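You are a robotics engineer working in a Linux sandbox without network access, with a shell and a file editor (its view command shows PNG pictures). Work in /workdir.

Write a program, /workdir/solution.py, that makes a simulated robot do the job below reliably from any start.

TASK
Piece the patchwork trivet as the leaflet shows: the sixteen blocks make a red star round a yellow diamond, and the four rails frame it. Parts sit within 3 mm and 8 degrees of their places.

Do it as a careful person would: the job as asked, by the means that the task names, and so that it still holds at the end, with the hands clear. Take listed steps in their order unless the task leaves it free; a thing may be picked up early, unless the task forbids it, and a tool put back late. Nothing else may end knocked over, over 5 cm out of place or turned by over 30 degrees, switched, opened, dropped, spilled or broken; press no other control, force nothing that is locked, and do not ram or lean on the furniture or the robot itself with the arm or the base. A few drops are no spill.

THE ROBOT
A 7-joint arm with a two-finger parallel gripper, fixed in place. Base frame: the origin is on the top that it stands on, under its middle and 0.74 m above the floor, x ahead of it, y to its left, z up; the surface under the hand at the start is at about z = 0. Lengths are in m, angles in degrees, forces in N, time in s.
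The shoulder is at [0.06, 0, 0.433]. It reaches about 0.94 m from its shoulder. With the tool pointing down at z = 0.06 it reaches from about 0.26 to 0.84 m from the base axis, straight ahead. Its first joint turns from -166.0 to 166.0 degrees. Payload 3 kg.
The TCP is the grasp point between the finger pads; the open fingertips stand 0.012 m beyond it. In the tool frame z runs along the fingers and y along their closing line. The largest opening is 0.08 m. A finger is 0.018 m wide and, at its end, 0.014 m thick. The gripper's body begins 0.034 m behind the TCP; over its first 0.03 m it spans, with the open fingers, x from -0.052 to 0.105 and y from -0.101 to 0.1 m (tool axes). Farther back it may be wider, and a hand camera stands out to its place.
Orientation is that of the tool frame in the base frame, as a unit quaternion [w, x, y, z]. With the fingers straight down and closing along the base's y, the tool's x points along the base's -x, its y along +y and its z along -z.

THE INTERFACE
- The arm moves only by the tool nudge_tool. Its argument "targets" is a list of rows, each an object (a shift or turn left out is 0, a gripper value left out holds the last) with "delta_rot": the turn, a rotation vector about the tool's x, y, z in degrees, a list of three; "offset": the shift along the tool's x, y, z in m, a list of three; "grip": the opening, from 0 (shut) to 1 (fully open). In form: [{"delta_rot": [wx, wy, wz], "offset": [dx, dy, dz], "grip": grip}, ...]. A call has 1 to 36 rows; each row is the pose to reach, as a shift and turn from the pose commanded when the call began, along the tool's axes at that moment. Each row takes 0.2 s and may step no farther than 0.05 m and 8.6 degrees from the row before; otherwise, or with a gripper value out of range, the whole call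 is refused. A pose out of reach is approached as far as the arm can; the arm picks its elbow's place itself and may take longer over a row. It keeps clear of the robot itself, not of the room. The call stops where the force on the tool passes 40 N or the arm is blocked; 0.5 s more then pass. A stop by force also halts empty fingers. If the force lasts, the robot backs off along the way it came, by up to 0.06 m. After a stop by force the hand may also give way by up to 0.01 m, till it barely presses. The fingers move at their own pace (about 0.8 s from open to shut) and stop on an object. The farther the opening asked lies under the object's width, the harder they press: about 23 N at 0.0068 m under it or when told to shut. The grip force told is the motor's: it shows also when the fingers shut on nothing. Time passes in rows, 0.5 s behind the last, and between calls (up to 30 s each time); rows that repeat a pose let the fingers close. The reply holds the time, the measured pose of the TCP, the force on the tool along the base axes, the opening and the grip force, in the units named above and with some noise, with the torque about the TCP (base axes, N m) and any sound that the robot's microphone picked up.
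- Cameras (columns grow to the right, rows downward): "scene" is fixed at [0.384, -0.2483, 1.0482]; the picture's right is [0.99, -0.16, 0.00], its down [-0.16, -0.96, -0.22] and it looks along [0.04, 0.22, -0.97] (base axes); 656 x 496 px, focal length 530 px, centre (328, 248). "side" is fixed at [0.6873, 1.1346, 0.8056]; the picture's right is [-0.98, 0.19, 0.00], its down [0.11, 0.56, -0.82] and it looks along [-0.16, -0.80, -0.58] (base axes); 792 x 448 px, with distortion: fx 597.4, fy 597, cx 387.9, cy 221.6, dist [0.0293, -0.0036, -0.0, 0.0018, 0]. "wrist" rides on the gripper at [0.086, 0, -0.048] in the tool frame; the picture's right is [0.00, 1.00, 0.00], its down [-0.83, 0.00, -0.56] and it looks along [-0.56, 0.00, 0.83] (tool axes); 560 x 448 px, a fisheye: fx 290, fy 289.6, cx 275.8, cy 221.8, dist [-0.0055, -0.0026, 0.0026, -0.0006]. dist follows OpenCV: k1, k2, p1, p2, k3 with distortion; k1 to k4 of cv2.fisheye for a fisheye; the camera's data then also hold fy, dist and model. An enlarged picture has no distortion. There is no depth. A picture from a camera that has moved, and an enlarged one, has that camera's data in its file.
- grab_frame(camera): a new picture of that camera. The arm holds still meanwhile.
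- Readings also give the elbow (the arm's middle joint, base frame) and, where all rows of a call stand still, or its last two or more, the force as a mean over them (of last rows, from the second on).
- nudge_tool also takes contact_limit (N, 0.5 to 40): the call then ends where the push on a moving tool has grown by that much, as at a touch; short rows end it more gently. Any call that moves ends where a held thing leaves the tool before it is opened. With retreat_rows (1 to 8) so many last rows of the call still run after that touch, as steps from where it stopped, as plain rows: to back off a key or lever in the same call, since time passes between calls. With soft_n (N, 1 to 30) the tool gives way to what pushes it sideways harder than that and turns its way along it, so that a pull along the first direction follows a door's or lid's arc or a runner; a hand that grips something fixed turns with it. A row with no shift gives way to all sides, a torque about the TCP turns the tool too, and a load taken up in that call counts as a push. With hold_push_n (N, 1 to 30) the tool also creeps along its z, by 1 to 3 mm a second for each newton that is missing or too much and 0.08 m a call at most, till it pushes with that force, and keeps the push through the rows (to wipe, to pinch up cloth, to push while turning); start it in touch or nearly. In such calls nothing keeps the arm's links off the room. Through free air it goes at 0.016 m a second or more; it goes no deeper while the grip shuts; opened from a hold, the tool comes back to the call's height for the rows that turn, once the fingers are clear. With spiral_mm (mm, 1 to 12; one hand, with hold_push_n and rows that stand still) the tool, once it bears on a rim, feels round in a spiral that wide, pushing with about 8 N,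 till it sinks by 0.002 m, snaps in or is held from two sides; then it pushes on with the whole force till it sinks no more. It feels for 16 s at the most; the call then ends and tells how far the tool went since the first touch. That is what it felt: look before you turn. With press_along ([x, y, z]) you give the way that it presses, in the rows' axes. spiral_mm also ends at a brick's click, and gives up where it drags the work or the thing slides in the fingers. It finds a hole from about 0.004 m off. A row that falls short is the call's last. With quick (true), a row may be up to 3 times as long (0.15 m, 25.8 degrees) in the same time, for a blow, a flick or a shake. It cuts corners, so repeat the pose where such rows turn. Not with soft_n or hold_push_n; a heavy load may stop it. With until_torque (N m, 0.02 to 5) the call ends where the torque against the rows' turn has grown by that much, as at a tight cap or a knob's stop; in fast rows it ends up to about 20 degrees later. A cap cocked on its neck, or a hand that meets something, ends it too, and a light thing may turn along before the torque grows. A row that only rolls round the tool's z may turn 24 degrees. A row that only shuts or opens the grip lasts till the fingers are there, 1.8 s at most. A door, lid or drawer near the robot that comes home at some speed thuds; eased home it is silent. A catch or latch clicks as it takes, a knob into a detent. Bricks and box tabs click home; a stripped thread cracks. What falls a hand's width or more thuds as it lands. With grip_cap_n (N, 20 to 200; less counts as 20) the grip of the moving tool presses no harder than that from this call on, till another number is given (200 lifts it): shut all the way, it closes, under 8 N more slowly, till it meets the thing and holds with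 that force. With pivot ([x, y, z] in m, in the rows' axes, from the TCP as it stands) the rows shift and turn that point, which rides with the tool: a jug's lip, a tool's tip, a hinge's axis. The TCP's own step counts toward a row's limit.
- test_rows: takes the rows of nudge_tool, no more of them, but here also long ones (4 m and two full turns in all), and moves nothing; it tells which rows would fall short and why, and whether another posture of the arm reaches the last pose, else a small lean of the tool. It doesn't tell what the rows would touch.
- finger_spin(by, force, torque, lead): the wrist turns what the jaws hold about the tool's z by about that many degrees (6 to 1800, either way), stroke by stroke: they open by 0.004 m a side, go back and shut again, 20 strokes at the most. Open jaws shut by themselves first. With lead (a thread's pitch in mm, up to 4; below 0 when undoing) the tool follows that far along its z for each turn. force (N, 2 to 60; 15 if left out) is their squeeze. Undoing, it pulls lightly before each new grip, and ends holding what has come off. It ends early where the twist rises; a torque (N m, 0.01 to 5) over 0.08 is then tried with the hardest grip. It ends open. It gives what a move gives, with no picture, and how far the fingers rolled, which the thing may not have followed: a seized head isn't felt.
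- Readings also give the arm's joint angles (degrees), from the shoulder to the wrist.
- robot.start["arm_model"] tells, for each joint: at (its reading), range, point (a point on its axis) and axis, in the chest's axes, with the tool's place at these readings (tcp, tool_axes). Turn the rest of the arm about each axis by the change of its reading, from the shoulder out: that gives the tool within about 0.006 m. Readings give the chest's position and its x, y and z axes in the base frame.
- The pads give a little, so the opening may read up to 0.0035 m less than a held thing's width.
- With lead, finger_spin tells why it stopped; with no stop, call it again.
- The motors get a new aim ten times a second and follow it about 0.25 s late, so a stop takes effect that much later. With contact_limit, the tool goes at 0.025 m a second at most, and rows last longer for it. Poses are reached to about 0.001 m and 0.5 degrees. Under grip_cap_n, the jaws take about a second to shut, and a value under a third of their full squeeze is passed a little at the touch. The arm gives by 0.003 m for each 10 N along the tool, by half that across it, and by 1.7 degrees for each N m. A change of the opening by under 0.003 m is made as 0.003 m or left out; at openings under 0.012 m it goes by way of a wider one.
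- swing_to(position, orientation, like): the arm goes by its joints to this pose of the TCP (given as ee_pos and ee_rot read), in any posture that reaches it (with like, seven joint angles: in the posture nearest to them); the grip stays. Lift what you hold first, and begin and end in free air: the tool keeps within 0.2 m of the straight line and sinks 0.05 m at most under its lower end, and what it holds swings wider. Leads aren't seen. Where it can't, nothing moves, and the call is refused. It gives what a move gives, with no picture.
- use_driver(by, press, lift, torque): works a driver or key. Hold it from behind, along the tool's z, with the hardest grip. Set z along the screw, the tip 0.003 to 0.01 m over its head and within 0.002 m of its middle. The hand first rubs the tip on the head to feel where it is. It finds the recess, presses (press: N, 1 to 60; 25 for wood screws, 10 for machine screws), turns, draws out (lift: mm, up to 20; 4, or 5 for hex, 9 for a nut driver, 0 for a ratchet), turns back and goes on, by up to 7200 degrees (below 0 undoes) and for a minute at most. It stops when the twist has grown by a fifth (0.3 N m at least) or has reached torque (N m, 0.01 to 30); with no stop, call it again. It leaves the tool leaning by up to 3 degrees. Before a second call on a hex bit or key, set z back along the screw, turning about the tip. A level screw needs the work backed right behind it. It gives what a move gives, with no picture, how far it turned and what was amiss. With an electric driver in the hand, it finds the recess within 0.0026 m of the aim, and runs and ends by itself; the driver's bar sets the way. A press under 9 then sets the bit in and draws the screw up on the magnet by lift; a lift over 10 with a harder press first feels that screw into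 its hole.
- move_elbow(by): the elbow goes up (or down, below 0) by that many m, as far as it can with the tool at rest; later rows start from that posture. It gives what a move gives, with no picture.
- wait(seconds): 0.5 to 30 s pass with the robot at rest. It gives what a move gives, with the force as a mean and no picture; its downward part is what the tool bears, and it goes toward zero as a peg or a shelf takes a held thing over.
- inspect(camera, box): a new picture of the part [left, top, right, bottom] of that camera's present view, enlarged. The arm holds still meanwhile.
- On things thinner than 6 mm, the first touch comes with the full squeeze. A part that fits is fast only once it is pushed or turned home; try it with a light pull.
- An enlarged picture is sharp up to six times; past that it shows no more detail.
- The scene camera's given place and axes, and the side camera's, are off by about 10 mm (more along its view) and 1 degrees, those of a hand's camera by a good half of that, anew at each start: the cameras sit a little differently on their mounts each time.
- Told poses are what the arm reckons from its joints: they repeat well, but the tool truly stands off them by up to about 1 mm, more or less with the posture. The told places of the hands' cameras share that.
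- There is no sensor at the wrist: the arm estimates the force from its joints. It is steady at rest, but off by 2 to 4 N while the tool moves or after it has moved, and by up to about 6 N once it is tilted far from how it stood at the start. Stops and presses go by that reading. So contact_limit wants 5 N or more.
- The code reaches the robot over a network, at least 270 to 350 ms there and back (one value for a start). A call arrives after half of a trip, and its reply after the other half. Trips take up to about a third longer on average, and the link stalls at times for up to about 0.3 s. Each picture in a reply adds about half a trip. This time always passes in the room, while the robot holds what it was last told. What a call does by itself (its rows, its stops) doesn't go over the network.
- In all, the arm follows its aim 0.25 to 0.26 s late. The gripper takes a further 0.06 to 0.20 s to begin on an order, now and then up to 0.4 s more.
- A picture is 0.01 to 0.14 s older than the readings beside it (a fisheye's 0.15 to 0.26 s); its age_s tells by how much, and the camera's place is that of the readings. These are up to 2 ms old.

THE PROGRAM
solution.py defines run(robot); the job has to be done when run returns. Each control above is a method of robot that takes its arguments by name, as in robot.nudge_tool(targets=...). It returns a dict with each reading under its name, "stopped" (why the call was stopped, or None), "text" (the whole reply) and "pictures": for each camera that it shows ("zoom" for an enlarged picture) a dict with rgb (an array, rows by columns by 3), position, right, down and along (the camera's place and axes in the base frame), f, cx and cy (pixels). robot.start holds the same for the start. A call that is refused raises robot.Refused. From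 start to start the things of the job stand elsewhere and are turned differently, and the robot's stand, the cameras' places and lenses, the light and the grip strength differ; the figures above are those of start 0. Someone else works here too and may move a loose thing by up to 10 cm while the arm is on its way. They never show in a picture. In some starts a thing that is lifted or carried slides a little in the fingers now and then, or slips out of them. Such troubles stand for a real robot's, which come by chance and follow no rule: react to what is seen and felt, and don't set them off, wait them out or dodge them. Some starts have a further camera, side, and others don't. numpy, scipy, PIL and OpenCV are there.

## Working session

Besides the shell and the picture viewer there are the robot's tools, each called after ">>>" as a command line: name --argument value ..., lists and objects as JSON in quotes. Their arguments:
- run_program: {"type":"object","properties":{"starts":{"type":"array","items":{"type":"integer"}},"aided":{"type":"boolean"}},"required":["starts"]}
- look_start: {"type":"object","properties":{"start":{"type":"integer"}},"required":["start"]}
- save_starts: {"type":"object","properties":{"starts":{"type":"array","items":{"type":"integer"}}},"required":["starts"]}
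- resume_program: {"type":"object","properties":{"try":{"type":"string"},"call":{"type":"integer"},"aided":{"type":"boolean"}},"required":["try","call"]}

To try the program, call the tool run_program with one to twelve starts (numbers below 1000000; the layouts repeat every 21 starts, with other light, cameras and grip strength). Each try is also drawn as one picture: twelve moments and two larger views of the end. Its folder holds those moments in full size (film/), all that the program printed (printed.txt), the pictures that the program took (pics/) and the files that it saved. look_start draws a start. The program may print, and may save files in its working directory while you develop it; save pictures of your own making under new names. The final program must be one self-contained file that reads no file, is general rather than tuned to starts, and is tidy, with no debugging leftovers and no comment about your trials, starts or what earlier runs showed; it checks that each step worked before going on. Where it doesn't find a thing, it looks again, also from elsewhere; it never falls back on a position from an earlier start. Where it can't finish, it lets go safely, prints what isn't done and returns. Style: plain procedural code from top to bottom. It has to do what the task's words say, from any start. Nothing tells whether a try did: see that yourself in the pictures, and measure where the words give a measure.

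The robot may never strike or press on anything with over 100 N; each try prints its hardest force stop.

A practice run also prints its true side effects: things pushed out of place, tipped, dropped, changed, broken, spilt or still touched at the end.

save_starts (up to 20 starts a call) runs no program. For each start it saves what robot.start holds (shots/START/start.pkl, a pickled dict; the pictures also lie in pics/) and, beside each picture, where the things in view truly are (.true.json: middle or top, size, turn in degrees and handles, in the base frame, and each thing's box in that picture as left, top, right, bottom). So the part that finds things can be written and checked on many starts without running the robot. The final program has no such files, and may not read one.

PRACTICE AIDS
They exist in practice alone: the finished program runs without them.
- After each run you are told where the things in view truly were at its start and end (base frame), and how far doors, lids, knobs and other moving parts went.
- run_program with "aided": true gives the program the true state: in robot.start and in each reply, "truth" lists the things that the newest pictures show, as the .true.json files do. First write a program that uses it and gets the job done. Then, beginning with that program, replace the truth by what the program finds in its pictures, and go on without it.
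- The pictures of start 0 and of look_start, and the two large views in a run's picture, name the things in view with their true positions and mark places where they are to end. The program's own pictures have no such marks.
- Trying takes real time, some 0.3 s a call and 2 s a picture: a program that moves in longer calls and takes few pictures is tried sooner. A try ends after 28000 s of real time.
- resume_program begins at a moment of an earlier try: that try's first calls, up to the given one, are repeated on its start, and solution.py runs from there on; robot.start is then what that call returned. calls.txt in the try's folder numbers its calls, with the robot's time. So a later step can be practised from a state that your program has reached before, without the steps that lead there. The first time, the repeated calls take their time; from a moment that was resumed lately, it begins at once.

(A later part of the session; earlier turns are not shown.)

```bash
cd /workdir && ls runs | tail -12 && grep -n -B12 -A14 "blocked" runs/045_start411/out.txt | cut -c1-220 | head -120
```

```text
040_start386
040_start387
040_start388
041_start384
043_start384
044_start384
045_start403
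045_start407
045_start411
045_start413
045_start416
045_start418
189- 762|  774 set_aside (449.9 -157.2 82.2 y128.4 t8.6)
190- 778|  786 release (353.2 -364.1 18.8 y120.0 t12.2)
191- 782|  791 search_near (('tumbled',), array([ 356.2, -369.3,   14. ]))
192- 796|  800 tumbled_block -> (356.7 -369.7 13.5 y-150.0 t0.9)
193- 796|  800 search_near -> ('v68', ['cream(356.0 -369.6 14.0 y29.9 t0.0)'])
194- 796|  800 set_aside -> ('(320.6 -430.7 194.1 y-120.2 t0.3)', 'cream', '(356.0 -369.6 14.0 y29.9 t0.0)')
195- 796|  800 STATE [('cream', '(310.4 233.5 3.6 y171.8 t0.0)')]
196- 796|  800 RESULT ok 1 52
197- 796|  800 ---- experiment 7 C
198- 796|  800 pick ('cream', '(356.0 -369.6 14.0 y29.9 t0.0)')
199- 803|  809 look_at_part -> (False, 'v69', '(356.0 -369.6 14.0 y29.9 t0.0)', '0.20')
200- 805|  812 look_at_part -> (True, 'v70', '(356.0 -368.9 14.0 y30.0 t0.0)', '0.14')
201: 808|  816 STOPPED stopped in row 3: the arm was blocked (hand on something outside); the commanded pose is now the measured one (356.0 -375.7 80.9 y119.9 t50.1) [0.9, -0.1, -1.6]
202- 808|  816 close_on -> (False, '(356.0 -368.9 14.0 y30.0 t0.0)')
203: 809|  818 STOPPED stopped in row 4: the arm was blocked (hand on something outside); the commanded pose is now the measured one (355.5 -375.5 64.7 y119.9 t50.1) [-0.3, 0.9, -0.3]
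204: 809|  818 pick raised RuntimeError('stopped in row 4: the arm was blocked (hand on something outside); the commanded pose is now the measured one')
205: 809|  818 RESULT setup trouble RuntimeError('stopped in row 4: the arm was blocked (hand on something outside); the commanded pose is now the measured one')
206- 809|  818 recover (355.5 -375.5 64.7 y119.9 t50.1)
207- 810|  819 ---- experiment 8 A
208- 810|  819 pick ('cream', '(356.0 -368.9 14.0 y30.0 t0.0)')
209- 812|  819 look_at_part -> (False, 'v71', '(356.0 -368.9 14.0 y30.0 t0.0)', '0.14')
210- 814|  821 look_at_part -> (True, 'v72', '(356.0 -369.0 14.0 y29.8 t0.0)', '0.13')
211: 817|  826 STOPPED stopped in row 3: the arm was blocked (hand on something outside); the commanded pose is now the measured one (355.3 -375.6 80.6 y119.7 t50.0) [0.9, 0.6, -1.6]
212- 817|  826 close_on -> (False, '(356.0 -369.0 14.0 y29.8 t0.0)')
213: 818|  828 STOPPED stopped in row 4: the arm was blocked (hand on something outside); the commanded pose is now the measured one (355.1 -375.6 64.2 y119.9 t50.1) [0.9, 0.8, 0.4]
214: 818|  828 pick raised RuntimeError('stopped in row 4: the arm was blocked (hand on something outside); the commanded pose is now the measured one')
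215: 818|  828 RESULT setup trouble RuntimeError('stopped in row 4: the arm was blocked (hand on something outside); the commanded pose is now the measured one')
216- 818|  828 recover (355.1 -375.6 64.2 y119.9 t50.1)
217- 821|  831 END
```

```bash
cd /workdir && cat build.sh && wc -l src/*.py && diff -ru src_040 src | head -400
```

```text
#!/bin/bash
cd /workdir; cat src/[a-z]_*.py > solution.py
for n in "$@"; do cat dev/$n.py >> solution.py; done
python -m pyflakes solution.py 2>/dev/null; python -c "import ast;ast.parse(open('solution.py').read())"
   147 src/a_head.py
   192 src/b_cam.py
   120 src/c_board.py
   117 src/d_map.py
   271 src/e_parts.py
   131 src/e_tumbled.py
   382 src/f_arm.py
   213 src/g_survey.py
   393 src/h_job.py
   393 src/i_seat.py
  2359 total
diff -ru src_040/f_arm.py src/f_arm.py
--- src_040/f_arm.py	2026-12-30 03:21:36.333840265 +0000
+++ src/f_arm.py	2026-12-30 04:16:11.601612164 +0000
@@ -194,8 +194,8 @@
 
 
 def holding_edgewise():
-    """Whether the fingers hold a rail by its two faces."""
-    return S["held"]["kind"] == "rail" and S["opening"] < RAIL_THICK + 0.003
+    """Whether the fingers hold their part by its two faces."""
+    return S["opening"] < RAIL_THICK + 0.003
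 
 
 def note_move(reply):
diff -ru src_040/h_job.py src/h_job.py
--- src_040/h_job.py	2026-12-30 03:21:36.333913315 +0000
+++ src/h_job.py	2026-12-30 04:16:11.602801204 +0000
@@ -33,9 +33,25 @@
     return np.array([grasp(turn, -0.01, lean, 0.009) for lean in (50, 46) for turn in range(0, 360, 90)]), np.repeat([0, 1.5], 4)
 
 
+def pinching_grasps(at):
+    """Grasps of a tumbled block from above, however it leans. They may turn it, so they are a last resort.
+
+    A steep block is taken near its top; any other down to its foot, or the fingers would ride up on it.
+    """
+    points, middle = part_points("tumbled", at), carry(at, (0, 0, -BLOCK_THICK / 2))
+    if tilt_of(at) > 60:
+        uphill = at[:3, :2] @ at[2, :2]
+        middle = middle + 0.012 * uphill / np.linalg.norm(uphill)
+    depth = 0.008 if tilt_of(at) > 60 else middle[2] - points[:, 2].min() - 0.003
+    choices = list(itertools.product(range(0, 360, 10), (0, -0.007, 0.007), (0, -12, 15, 30, 45)))
+    hands = inverse(at) @ pose(middle) @ np.array([grasp(*choice, depth) for choice in choices])
+    askew = np.arccos(np.abs(hands[:, :3, 1]).max(1).clip(0, 1))
+    return hands, 3 + 4 * askew + [abs(along) * 100 + abs(lean) / 60 for _, along, lean in choices]
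+
+
 def grip_widths(kind, hands):
     """How wide a part is along the closing line, for hand poses in its frame."""
-    return 2 * np.abs(hands[:, :2, 1]) @ half_size(kind)[:2]
+    return np.abs(hands[:, :3, 1]) @ np.multiply(half_size(kind), (2, 2, 1))
 
 
 def plan_pick(part, grasps, costs):
@@ -126,9 +142,17 @@
     return True
 
 
+def squared_up(in_hand):
+    """The pose of a tumbled block in the hand once the pads have turned it flat against them."""
+    axis = in_hand[:3, 2 if holding_edgewise() else np.abs(in_hand[1, :2]).argmax()]
+    turn = Rotation.align_vectors([(0, np.copysign(1, axis[1]), 0)], [axis])[0].as_rotvec(degrees=True)
+    middle = carry(in_hand, (0, 0, -BLOCK_THICK / 2))
+    return pose(middle * (1, 0, 1), turn) @ pose(-middle) @ in_hand
+
+
 def close_on(part, plan):
     """Go down from above the part and grip it. Returns whether that worked."""
-    in_hand = inverse(plan["way"][-1]) @ plan["at"]
+    kind, in_hand = part["kind"], inverse(plan["way"][-1]) @ plan["at"]
     if not has_fallen(part) and not feel_top(part, plan):
         return False
     hand = part["at"] @ inverse(in_hand)
@@ -137,12 +161,13 @@
         return False
     if feel(hand, step=0.003) and S["hand"][2, 3] > hand[2, 3] + 0.0015:
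         return False
-    least = RAIL_THICK if part["kind"] == "rail" and has_fallen(part) else 2 * half_size(part["kind"])[1]
-    if not grip_gently(least) or S["opening"] > plan["width"] + 0.003:
+    _, half_width, thick = half_size(kind)
+    may_be_edgewise = has_fallen(part) and (kind == "rail" or abs(in_hand[1, 2]) > 0.15)
+    if not grip_gently(thick if may_be_edgewise else 2 * half_width) or S["opening"] > plan["width"] + 0.003:
         set_grip(plan["width"] + plan["gap"])
         return False
     in_hand[[0, 2], 3] = (inverse(S["hand"]) @ part["at"])[[0, 2], 3]
-    S["held"] = {"kind": part["kind"], "at": in_hand}
+    S["held"] = {"kind": kind, "at": squared_up(in_hand) if kind == "tumbled" else in_hand}
     forget(part)
     return True
 
@@ -256,14 +281,19 @@
 
 
 def lay_flat():
-    """Rest a rail that is held by its faces on one edge, leaning almost to its tipping point, and ease it over."""
-    nudge = S["held"]["at"] @ pose((0, -0.022, 0.025)) @ inverse(S["held"]["at"])
-    lower_at_free_place((0, 5, -5), 25, [nudge])
-    at = release(0.005)
+    """Rest a part that is held by its faces on one edge, and ease it over. A rail has to lean almost to its tipping point."""
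+    kind = S["held"]["kind"]
+    if kind == "rail":
+        nudge, gap = S["held"]["at"] @ pose((0, -0.022, 0.025)) @ inverse(S["held"]["at"]), 0.005
+        lower_at_free_place((0, 5, -5), 25, [nudge])
+    else:
+        nudge, gap = pose((0, 0.036, 0)), 0.04
+        lower_at_free_place([side + off for off in (0, 25, -25) for side in range(0, 360, 90)], 90, [nudge])
+    at = release(gap)
     move(S["hand"] @ nudge, step=0.002, contact_limit=12)
     move(raised(S["hand"], 0.04))
     set_grip(0)
-    search_near(at[:3, 3], "rail")
+    search_near(at[:3, 3], kind)
 
 
 def set_aside(pitches=(0, 10, -10, 20, -20, 30, -30, 40, -40, 50, -50)):
@@ -271,7 +301,7 @@
     if holding_edgewise():
         return lay_flat()
     kind = S["held"]["kind"]
-    lower_at_free_place(pitches)
+    lower_at_free_place([side + pitch for pitch in pitches for side in ((0, 180) if kind == "tumbled" else (0,))])
     at = release()
     move(raised(S["hand"], 0.055))
     if kind in UNNAMED:
@@ -352,6 +382,8 @@
             turn_over()
         return True
     grasps, costs = coarse_grasps(part["kind"])
+    if part["kind"] == "tumbled":
+        grasps, costs = map(np.concatenate, zip((grasps, costs), pinching_grasps(part["at"])))
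     if not plan_pick(part, grasps, costs):
         return drag_out(part)
     if pick(part, grasps, costs):
```

```bash
cd /workdir && ls runs/045_start411 | head -20; ls runs/045_start411/film; tail -5 runs/045_start411/calls.txt | cut -c1-200; ls runs/045_start411/pics | tail -5; ls runs/045_start411/pics | head -5
```

```text
S.pkl
Send.pkl
calls.txt
film
film.png
out.txt
pics
printed.txt
solution.py
views.pkl
00_0s.png
01_31s.png
02_58s.png
03_108s.png
04_159s.png
05_198s.png
06_275s.png
07_342s.png
08_472s.png
09_660s.png
10_734s.png
11_831s.png
431 824.0 s test_rows
432 826.2 s nudge_tool
433 827.7 s nudge_tool
434 829.1 s wait
435 830.7 s nudge_tool
471_zoom.png
478_zoom.json
478_zoom.png
480_zoom.json
480_zoom.png
000_scene.json
000_scene.png
000_side.json
000_side.png
000_wrist.json
```

```bash
cd /workdir && cat src/a_head.py src/f_arm.py
```

```text
"""Piece the patchwork trivet: sixteen blocks row by row, then the four rails.

Everything is measured with the hand camera. Poses are 4x4 matrices in the base frame.
"""
import itertools

import cv2
import numpy as np
from scipy import ndimage
from scipy.optimize import least_squares
from scipy.spatial.transform import Rotation

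# The kit, in metres. A part's frame is at the middle of its top face, z up; the
# coloured corner of a block (red or blue) lies towards (+x, +y). A block that lies
# upside down shows bare wood with a hole and is "blank"; one that leans is "tumbled".
UNNAMED = ("blank", "tumbled")
BOARD_HALF, BOARD_THICK = 0.1148, 0.011
PITCH = 0.046
BLOCK_HALF, BLOCK_THICK, BLOCK_CHAMFER = 0.0225, 0.014, 0.0015
PAINT_HALF, SOCKET_RADIUS = 0.0217, 0.0045
RAIL_HALF, RAIL_THICK = (0.103, 0.011), 0.014
RAIL_SEAT, HOLE_X, HOLE_RADIUS = (-0.0112, 0.1037), 0.075, 0.0043
MAT_THICK = 0.008
PEG_GRIP = 0.051  # across the two tall pegs at a corner
SHORT_PEG, TALL_PEG = (0.0042, 0.0062, 0.002), (0.0037, 0.0162, 0.0015)  # radius, height, chamfer

# The robot.
SHOULDER = np.array([0.06, 0.0, 0.433])
TIP, FULL_OPEN = 0.012, 0.08
CAMERA_AT, CAMERA_LEAN = (0.086, 0.0, -0.048), 34.2
HAND_BOXES = (((-0.021, -0.102, -0.11), (0.021, 0.102, -0.035)), ((0.075, -0.015, -0.087), (0.108, 0.015, -0.047)),
              ((0.03, -0.007, -0.095), (0.07, 0.007, -0.066)), ((-0.053, -0.025, -0.085), (-0.027, 0.025, -0.045)))
PLATE = (-0.2, -0.135, 0.074), (0.155, 0.215, 0.103)  # the arm stands on it, and it overhangs the table
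COLUMN_RADIUS, PEDESTAL_RADIUS = 0.075, 0.115

S = {}  # what is known so far: the latest readings, the parts, the map


class Slipped(RuntimeError):
    """The held part has left the fingers."""


# ---------------------------------------------------------------- geometry

def pose(at=(0, 0, 0), turn=(0, 0, 0)):
    """A pose from a place and a rotation vector in degrees."""
    T = np.eye(4)
    T[:3, :3] = Rotation.from_rotvec(np.array(turn, float), degrees=True).as_matrix()
    T[:3, 3] = at
    return T


def spin(degrees):
    return pose(turn=(0, 0, degrees))


def inverse(T):
    return np.linalg.inv(T)


def raised(T, height):
    return pose((0, 0, height)) @ T


def carry(T, points):
    return np.asarray(points) @ T[:3, :3].T + T[:3, 3]


def carry_all(poses, points):
    """Points (P, 3) or (N, P, 3) carried by each of N poses."""
    return points @ poses[:, :3, :3].transpose(0, 2, 1) + poses[:, None, :3, 3]


def rotation_of(T):
    return Rotation.from_matrix(T[:3, :3]).as_rotvec(degrees=True)


def yaw_of(T):
    return np.degrees(np.arctan2(T[..., 1, 0], T[..., 0, 0]))


def tilt_of(T):
    return np.degrees(np.arccos(min(1.0, abs(T[2, 2]))))


def wrap(angle, period=360):
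    return (angle + period / 2) % period - period / 2


def apart(A, B):
    """Level distance between two poses."""
    return np.linalg.norm(A[:2, 3] - B[:2, 3])


def azimuth(point):
    return np.degrees(np.arctan2(point[..., 1] - SHOULDER[1], point[..., 0] - SHOULDER[0]))


def radius_of(point):
    return np.linalg.norm(point[..., :2] - SHOULDER[:2], axis=-1)


def hand_pose(at, yaw, lean=0.0):
    """Fingers down, the camera's side towards yaw, leaning about the closing line."""
    return pose(at, (0, 0, yaw)) @ pose(turn=(180, 0, 0)) @ pose(turn=(0, lean, 0))


def polar(radius, angle, z):
    return SHOULDER[0] + radius * np.cos(np.radians(angle)), radius * np.sin(np.radians(angle)), z


def camera_on_hand():
    return pose(CAMERA_AT, (0, -CAMERA_LEAN, 0)) @ spin(90)


def levelled(T, z):
    return pose((T[0, 3], T[1, 3], z), (0, 0, yaw_of(T)))


def like_turns(kind):
    """The turns after which a part looks the same."""
    return {"red": (0,), "blue": (0,), "rail": (0, 180)}.get(kind, (0, 90, 180, 270))


def half_size(kind):
    """Half length, half width and thickness of a part."""
    return (*RAIL_HALF, RAIL_THICK) if kind == "rail" else (BLOCK_HALF, BLOCK_HALF, BLOCK_THICK)


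def box_of(kind, T):
    hx, hy, thick = half_size(kind)
    return T, np.array([-hx, -hy, -thick]), np.array([hx, hy, 0.0])


def box_points(low, high, step):
    """Points on a box's surface."""
    ticks = [np.linspace(a, b, int(np.ceil((b - a) / step - 1e-6)) + 1) for a, b in zip(low, high)]
    grid = np.stack(np.meshgrid(*ticks), -1).reshape(-1, 3)
    return grid[(np.isclose(grid, low) | np.isclose(grid, high)).any(1)]


def box_distance(points, T, low, high):
    local = (points - T[:3, 3]) @ T[:3, :3]
    gap = np.maximum(low - local, local - high)
    return np.linalg.norm(np.maximum(gap, 0), axis=-1) + np.minimum(gap.max(-1), 0)


# ---------------------------------------------------------------- the arm's kinematics

def load_arm(start):
    model, chest = start["arm_model"], np.array(start["chest position"])
    points, axes = np.array(model["point"]) + chest, np.array(model["axis"])
    axes /= np.linalg.norm(axes, axis=1, keepdims=True)
    twists = np.zeros((7, 4, 4))
    for twist, point, axis in zip(twists, points, axes):
        twist[:3, :3], twist[:3, 3] = np.cross(np.eye(3), axis), np.cross(point, axis)
    tool = pose(model["tcp"] + chest)
    tool[:3, :3] = Rotation.from_matrix(np.transpose(model["tool_axes"])).as_matrix()
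    wrist, forearm, across = points[4], -axes[4], axes[5]
    balls = [(4, wrist + forearm * a + across * b, r) for a, b, r in (
        (0, 0, 0.056), (0, 0.075, 0.058), (0.08, 0.09, 0.046), (0.16, 0.07, 0.05), (0.24, 0.01, 0.06), (0.33, 0, 0.062))]
    balls += [(6, carry(tool, at), r) for *at, r in (
        (0, 0, -0.14, 0.047), (0, 0, -0.2, 0.047), (0, 0, -0.255, 0.047), (0.03, -0.06, -0.135, 0.034))]
    S["arm"] = {"points": points, "axes": axes, "twists": twists, "tool": tool, "balls": balls,
                "at": np.array(model["at"]), "limits": np.transpose(model["range"])}


def chain(joints):
    """For joint angles (N, 7): how each link has moved from the model's posture, and the hand's pose."""
    arm, T, links = S["arm"], np.eye(4), []
    for twist, angle in zip(arm["twists"], np.radians(joints - arm["at"]).T[..., None, None]):
        T = T @ (np.eye(4) + np.sin(angle) * twist + (1 - np.cos(angle)) * (twist @ twist))
        links.append(T)
    return links, T @ arm["tool"]


def solve_arm(hands, joints, elbow_up=False):
    """Joint angles near the given ones that reach the poses and keep off the limits, and which of them do."""
    arm = S["arm"]
    low, high = arm["limits"] + [[8], [-8]]
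    upright = np.array([0, 0, 2e-5, 0, 0, 0, 0])
    for step in range(30):
        links, reached = chain(joints)
        turn = Rotation.from_matrix(hands[:, :3, :3] @ reached[:, :3, :3].transpose(0, 2, 1)).as_rotvec()
        error = np.hstack([hands[:, :3, 3] - reached[:, :3, 3], 0.3 * turn])
        axes = np.stack([T[:, :3, :3] @ axis for T, axis in zip(links, arm["axes"])], 1)
        points = np.stack([T[:, :3, :3] @ point + T[:, :3, 3] for T, point in zip(links, arm["points"])], 1)
        slopes = np.concatenate([np.cross(axes, reached[:, None, :3, 3] - points), 0.3 * axes], 2)
        excess = np.radians(np.clip(joints, low, high) - joints)
        pull = upright * (elbow_up and step < 22)
        weight = 0.02 * (excess != 0) + pull + (2e-3 if step < 8 else 1e-4)
        wish = slopes @ error[..., None] + (0.02 * excess - pull * np.radians(joints))[..., None]
        change = np.linalg.solve(slopes @ slopes.transpose(0, 2, 1) + weight[..., None] * np.eye(7), wish)[..., 0]
        joints = joints + np.degrees(change) / np.maximum(1, np.abs(change).max(1, keepdims=True) / 0.4)
    return joints, (np.abs(error).max(1) < 0.001) & (np.abs(excess).max(1) < 0.06)


def first_guesses(hands):
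    """Postures to solve from: the plain one, with the last joint wound either way, and the wrist flipped either way."""
    angle, guesses = azimuth(hands[:, :3, 3]), []
    for aside, flip, wound in ((0, 0, 20), (0, 0, -110), (20, 145, -45), (-20, -145, -45)):
        last = wrap(angle + aside + 180 - yaw_of(hands) - flip - wound / 2 + 22) + wound / 2 - 22
        guesses.append(np.column_stack(np.broadcast_arrays(angle + aside, 30, 0, 135, flip, 20, last)))
    return np.array(guesses, float)


# ---------------------------------------------------------------- room round the hand

BODY_POINTS = np.vstack([box_points(low, high, 0.019) for low, high in HAND_BOXES])
FINGER_POINTS = np.vstack([box_points((-0.009, 0, -0.009), (0.009, 0.0145, TIP), 0.009),
                           box_points((-0.0105, 0.01, -0.034), (0.0105, 0.027, -0.017), 0.018)])


def part_points(kind, T):
    return carry(T, box_points(*box_of(kind, T)[1:], 0.015))


def finger_points(hands, opening):
    finger = FINGER_POINTS + np.reshape(opening, (-1, 1, 1)) * (0, 0.5, 0)
    return carry_all(hands, np.concatenate([finger, finger * (1, -1, 1)], 1))


def stand_distance(points):
    column = np.hypot(radius_of(points), np.maximum(points[..., 2] - SHOULDER[2], 0)) - COLUMN_RADIUS
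    pedestal = np.maximum(np.linalg.norm(points[..., :2], axis=-1) - PEDESTAL_RADIUS, points[..., 2] - PLATE[0][2])
    return np.minimum.reduce([box_distance(points, np.eye(4), *np.array(PLATE)), column, pedestal])


def board_boxes(board):
    boxes = [(board, np.array([-BOARD_HALF, -BOARD_HALF, -BOARD_THICK]), np.array([BOARD_HALF, BOARD_HALF, 0]))]
    for (x, y), (radius, height, _) in free_pegs():
        r = radius + 0.001
        boxes.append((board @ pose((x, y, 0)), np.array([-r, -r, 0]), np.array([r, r, height])))
    return boxes + seated_boxes(board)


def loose_boxes(but=None):
    boxes = (box_of(part["kind"], part["at"]) for part in S["parts"] if part is not but)
    return [(T, low - 0.0015, high + 0.0015) for T, low, high in boxes]


def low_distance(points, boxes):
    """Distance from each point to the nearest of the boxes, where it is under 0.03."""
    flat = points.reshape(-1, 3)
    distance = np.full(len(flat), 0.03)
    index = np.flatnonzero(flat[:, 2] < 0.085)
    x, y = flat[index, 0], flat[index, 1]
    for T, low, high in boxes:
        reach = np.linalg.norm(low) + 0.03
        near = index[(abs(x - T[0, 3]) < reach) & (abs(y - T[1, 3]) < reach)]
        if len(near):
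            distance[near] = np.minimum(distance[near], box_distance(flat[near], T, low, high))
    return distance.reshape(points.shape[:-1])


def hand_room(hands, opening, load=None, touching=False, target=None, board=None):
    """Spare room round the hand's body with its load, and round the fingers, for each pose.

    load holds points of the carried part in the hand's frame; when touching, it may rest on low things.
    target is the loose part that the fingers go for; where it lies within a tall thing, the map is blurred.
    The map's heights are discounted by S["discount"].
    """
    boxes = board_boxes(S["board"] if board is None else board) if "board" in S else []
    others = boxes + loose_boxes(target)
    wary = 0.0 if S["calibrated"] else 0.015
    points = carry_all(hands, BODY_POINTS)
    body = np.minimum.reduce([low_distance(points, boxes + loose_boxes()) - 0.004, floor_distance(points) - 0.004,
                              tall_distance(points + (0, 0, S["discount"])) - 0.007 - wary, stand_distance(points) - 0.004]).min(1)
    if load is not None:
        points = carry_all(hands, load)
        blur = max(0.006, 0.002 - tall_distance(part_points(target["kind"], target["at"])).min()) if target else 0.006
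        body = np.minimum(body, np.minimum(tall_distance(points) + blur * touching, stand_distance(points) - 0.003).min(1))
        if not touching:
            body = np.minimum(body, np.minimum(low_distance(points, others), floor_distance(points)).min(1) - 0.004)
    points = finger_points(hands, opening)
    fingers = np.minimum.reduce([low_distance(points, others), points[..., 2],
                                 tall_distance(points) + 0.003 - wary, stand_distance(points) - 0.004]).min(1)
    return body, fingers


def arm_room(joints):
    links, _ = chain(joints)
    room = np.inf
    for link, centre, radius in S["arm"]["balls"]:
        points = links[link][:, :3, :3] @ centre + links[link][:, :3, 3]
        room = np.minimum(room, np.minimum(tall_distance(points) - 0.012, stand_distance(points)) - radius)
    return room


def rate_ways(ways, opening, load=None, target=None, board=None):
    """How awkward each way is (inf if it cannot be done), and the joint angles at its start.

    A way is a few hand poses joined by straight moves, from free air down to the work.
    Poses that have failed before are shunned.
    """
    ways = np.asarray(ways)
    count = len(ways)
    opening = np.broadcast_to(opening, count)
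    load = None if load is None else np.broadcast_to(load, (count, *load.shape[-2:]))
    body, fingers, alive = np.full(count, np.inf), np.full(count, np.inf), np.arange(count)
    cost, start = np.full(count, np.inf), np.zeros((count, 7))
    for k in reversed(range(ways.shape[1])):
        room = hand_room(ways[alive, k], opening[alive], None if load is None else load[alive], k > 0, target, board)
        body[alive], fingers[alive] = np.minimum(body[alive], room[0]), np.minimum(fingers[alive], room[1])
        alive = alive[(body[alive] > 0) & (fingers[alive] > 0)]
        if not len(alive):
            return cost, start
    guesses = first_guesses(ways[alive, -1])
    tiled = np.tile(ways[alive], (len(guesses), 1, 1, 1))
    joints, good = solve_arm(tiled[:, -1], guesses.reshape(-1, 7), elbow_up=True)
    room = arm_room(joints)
    for k in reversed(range(ways.shape[1] - 1)):
        before = joints
        joints, reached = solve_arm(tiled[:, k], joints)
        good &= reached & (np.abs(joints - before).max(1) < 30)
        room = np.minimum(room, arm_room(joints))
    margin = np.abs(joints[:, None] - S["arm"]["limits"]).min((1, 2))
    posture = np.abs(joints[:, 2]) / 25 + np.abs(joints[:, 4]) / 100 + np.clip(1 - margin / 20, 0, 1) + np.clip(1 - room / 0.02, 0, 1)
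    posture = np.where(good & (room > 0), posture, np.inf).reshape(len(guesses), -1)
    start[alive] = joints.reshape(len(guesses), -1, 7)[posture.argmin(0), np.arange(len(alive))]
    cost[alive] = posture.min(0) + np.clip(1 - body[alive] / 0.015, 0, 1) + np.clip(1 - fingers[alive] / 0.005, 0, 1)
    for shunned in S["shunned"]:
        gap = np.abs(ways - shunned)[..., :3, :]
        cost += 2.5 * ((gap[..., 3].max(-1) < 0.012) & (gap[..., :3].max((-2, -1)) < 0.15)).any(1)
    return cost, start


# ---------------------------------------------------------------- moving

def note(reply):
    """Keep a reply's readings, in the frame that the hand camera's places are told in. Returns why it stopped."""
    w, x, y, z = reply["ee_rot"]
    hand = pose(reply["ee_pos"] + S["shift"])
    hand[:3, :3] = Rotation.from_quat([x, y, z, w]).as_matrix()
    S.update(hand=hand, joints=np.array(reply["joint angles"]), opening=reply["grip_width"])
    return reply["stopped"]


def holding():
    return S["opening"] > 0.008


def holding_edgewise():
    """Whether the fingers hold their part by its two faces."""
    return S["opening"] < RAIL_THICK + 0.003


def note_move(reply):
    """The same after a move, which must not have cost the hand its part."""
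    stopped = note(reply)
    if S["held"] and (not holding() or "left the tool" in (stopped or "")):
        raise Slipped("it slipped out of the fingers")
    return stopped


def rows_through(goals, step):
    rows, last = [], np.eye(4)
    for goal in inverse(S["hand"]) @ goals:
        leg = inverse(last) @ goal
        count = int(max(np.linalg.norm(leg[:3, 3]) / step, np.linalg.norm(rotation_of(leg)) / 6)) + 1
        for share in np.arange(1, count + 1) / count:
            T = last @ pose(leg[:3, 3] * share, rotation_of(leg) * share)
            rows.append({"offset": T[:3, 3].tolist(), "delta_rot": rotation_of(T).tolist()})
        last = goal
    return rows


def move(*goals, step=0.02, **options):
    """Straight moves through the goals. Returns why the arm stopped short, if it did."""
    rows = rows_through(goals, step)
    stopped = note_move(S["robot"].nudge_tool(targets=rows[:36], **options))
    return move(goals[-1], step=step, **options) if len(rows) > 36 and not stopped else stopped


def feel(goal, force=7, step=0.0012):
    """A slow straight move that ends at a touch. Returns whether there was one: felt, or shown by the hand staying above the goal."""
    return bool(move(goal, step=step, contact_limit=force)) or S["hand"][2, 3] > goal[2, 3] + 0.0025


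def set_grip(opening):
    return note(S["robot"].nudge_tool(targets=[{"grip": float(np.clip(opening / FULL_OPEN, 0, 1))}]))


def grip_gently(width):
    """Close in small steps, and shut all the way only on a thing at least this wide. Returns whether the fingers hold one.

    Fingers that have missed would otherwise wedge it against its neighbours.
    """
    openings = np.linspace(S["opening"], width - 0.007, max(int((S["opening"] - width + 0.007) / 0.0035), 1) + 1)[1:]
    stopped = note(S["robot"].nudge_tool(targets=[{"grip": float(opening / FULL_OPEN)} for opening in openings]))
    return not stopped and S["opening"] > width - 0.004 and not set_grip(0) and S["opening"] > width - 0.004


def held_points():
    return part_points(S["held"]["kind"], S["held"]["at"]) if S["held"] else None


def room_along(postures):
    """Least spare room while the joints go straight from each posture to the next."""
    steps = [np.linspace(a, b, int((np.abs(b - a) * (1, 1, 1, 1, 0.5, 0.5, 0.25)).max()) + 2) for a, b in zip(postures, postures[1:])]
    joints = np.vstack(steps)
    body, fingers = hand_room(chain(joints)[1], S["opening"], held_points())
    return min(body.min(), fingers.min() - 0.004, arm_room(joints).min())


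def route(start, end, rise, middle, timing):
    """Postures from start to end on which the hand keeps its height.

    It may rise on the way, keep to a middle radius, and turn early or late (timing under or over 1).
    """
    a, b = chain(np.array([start, end]))[1][:, :3, 3]
    radii = radius_of(np.array([a, b]))
    legs = int(max(np.ptp(radii) / 0.15, abs(end[0] - start[0]) / 50, np.abs(end - start)[2:6].max() / 60)) + 1
    shares = np.linspace(0, 1, max(legs, 3 if middle or timing != 1 else 1) + 1)
    shares = shares if rise else shares[1:-1]
    if not len(shares):
        return [start, end]
    joints = start + (end - start) * shares[:, None]
    joints[:, 6] = start[6] + (end[6] - start[6]) * shares ** timing
    hands = chain(joints)[1]
    for hand, share in zip(hands, shares):
        radius = middle if middle and 0 < share < 1 else radii[0] + share * (radii[1] - radii[0])
        hand[:3, 3] = polar(radius, azimuth(hand[:3, 3]), a[2] + share * (b[2] - a[2]) + rise)
    return [start, *solve_arm(hands, joints)[0], end]


def swing(hand, posture):
    x, y, z, w = Rotation.from_matrix(hand[:3, :3]).as_quat().tolist()
    stopped = note_move(S["robot"].swing_to(position=(hand[:3, 3] - S["shift"]).tolist(), orientation=[w, x, y, z], like=posture.tolist()))
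    if stopped:
        raise RuntimeError(stopped)


def rise_clear():
    """Go straight up until the fingers and their load are above the parts, as far as there is room overhead."""
    load = held_points()
    lowest = carry(S["hand"], FINGER_POINTS if load is None else np.vstack([FINGER_POINTS, load]))[:, 2].min()
    hands = np.array([raised(S["hand"], height) for height in np.arange(0, max(LOW_TOP + 0.006 - lowest, 0) + 0.004, 0.005)])
    room = hand_room(hands, S["opening"], load, touching=True)[0]
    free = np.minimum.accumulate(room) > min(room[0], 0.001) - 0.001
    if free.sum() > 1:
        move(hands[free][-1], step=0.012)


def back_off():
    """Leave a cramped place by a short straight move, outwards or upwards. Returns whether there was room for one."""
    outward = np.array(polar(1, azimuth(S["hand"][:3, 3]), 0)) - (SHOULDER[0], 0, 0)
    steps = [(0.06, 0.015), (0.04, 0.04), (0, 0.05), (-0.04, 0.04)]
    for out, up in steps if radius_of(S["hand"][:3, 3]) < 0.4 else steps[::-1]:
        hands = np.array([pose((outward * out + (0, 0, up)) * share) @ S["hand"] for share in (0, 0.25, 0.5, 0.75, 1)])
        room = np.minimum(*hand_room(hands, S["opening"], held_points()))
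        if room[1:].min() > min(room[0], 0.002) - 0.001:
            return not move(hands[-1], step=0.012, contact_limit=15)
    return False


def travel(goal, joints):
    """Go through free air to the goal in the given posture, as low as there is room for and the arm allows."""
    rise_clear()
    rises = (0, 0.025, 0.06, 0.12, 0.2, 0.3)
    for attempt, lowest in enumerate((0, 1, 0, 2, 3)):
        if attempt in (2, 4):
            back_off()
        start = S["joints"]
        wanted = min(room_along([start, start]) - 0.002, room_along([joints, joints]) - 0.002, 0.006)
        routes = (route(start, joints, rise, middle, timing) for rise in rises[lowest:]
                  for middle in (None, 0.42, 0.32)[lowest % 2:] for timing in (1, 4, 0.25))
        postures = next((r for r in routes if room_along(r) > wanted), None)
        if postures is None:
            continue
        try:
            for posture, hand in zip(postures[1:], [*chain(np.array(postures))[1][1:-1], goal]):
                swing(hand, posture)
            return
        except S["robot"].Refused:
            continue
    S["shunned"].append(goal)
    raise RuntimeError("no free route")


def look(point=None, half=None):
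    """A picture from the hand camera: all of it, or enlarged to what lies within half of the point."""
    if point is None:
        picture = S["robot"].grab_frame(camera="wrist")["pictures"]["wrist"]
    else:
        lens = dict(S["lens"], told=S["hand"] @ camera_on_hand())
        rows, columns = lens["rgb"].shape[:2]
        centre = np.clip(project(lens, np.array(point)), 20, (columns - 20, rows - 20))
        span = max(47, lens["focal"][0] * np.arctan2(half, np.linalg.norm(camera_of(lens)[:3, 3] - point)))
        box = np.clip([centre - span, centre + span], 0, (columns, rows)).astype(int).ravel().tolist()
        picture = S["robot"].inspect(camera="wrist", box=box)["pictures"]["zoom"]
    view = make_view(picture, S["opening"])
    S["shift"] = S["shift"] + 0.15 * (view["hand"][:3, 3] - S["hand"][:3, 3])
    S["hand"] = view["hand"]
    return view


def viewing_pose(point, yaw, lean, distance):
    """The hand pose whose camera looks straight at the point."""
    hand = hand_pose((0, 0, 0), yaw, lean)
    return pose(point - carry(hand @ camera_on_hand(), (0, 0, distance))) @ hand


def nearly_at(hand):
    step = inverse(S["hand"]) @ hand
    return (np.linalg.norm(step[..., :3, 3], axis=-1) < 0.025) & (Rotation.from_matrix(step[..., :3, :3]).magnitude() < np.radians(22))


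def detour(hands, joints):
    """What it costs to get to each pose; staying where the hand is counts as a gain."""
    return np.where(nearly_at(hands), -0.5, np.abs(joints - S["joints"]).max(1) / 300)


def go_to_best(hands, costs):
    """Travel to the handiest of the poses that the arm can get to. Returns whether it did."""
    awkward, joints = rate_ways(np.array(hands)[:, None], S["opening"], held_points())
    total = awkward + costs + np.abs(joints - S["joints"]).max(1) / 200
    for index in np.argsort(total)[:4]:
        if np.isfinite(total[index]):
            try:
                travel(hands[index], joints[index])
                return True
            except Slipped:
                raise
            except RuntimeError:
                continue
    return False
```

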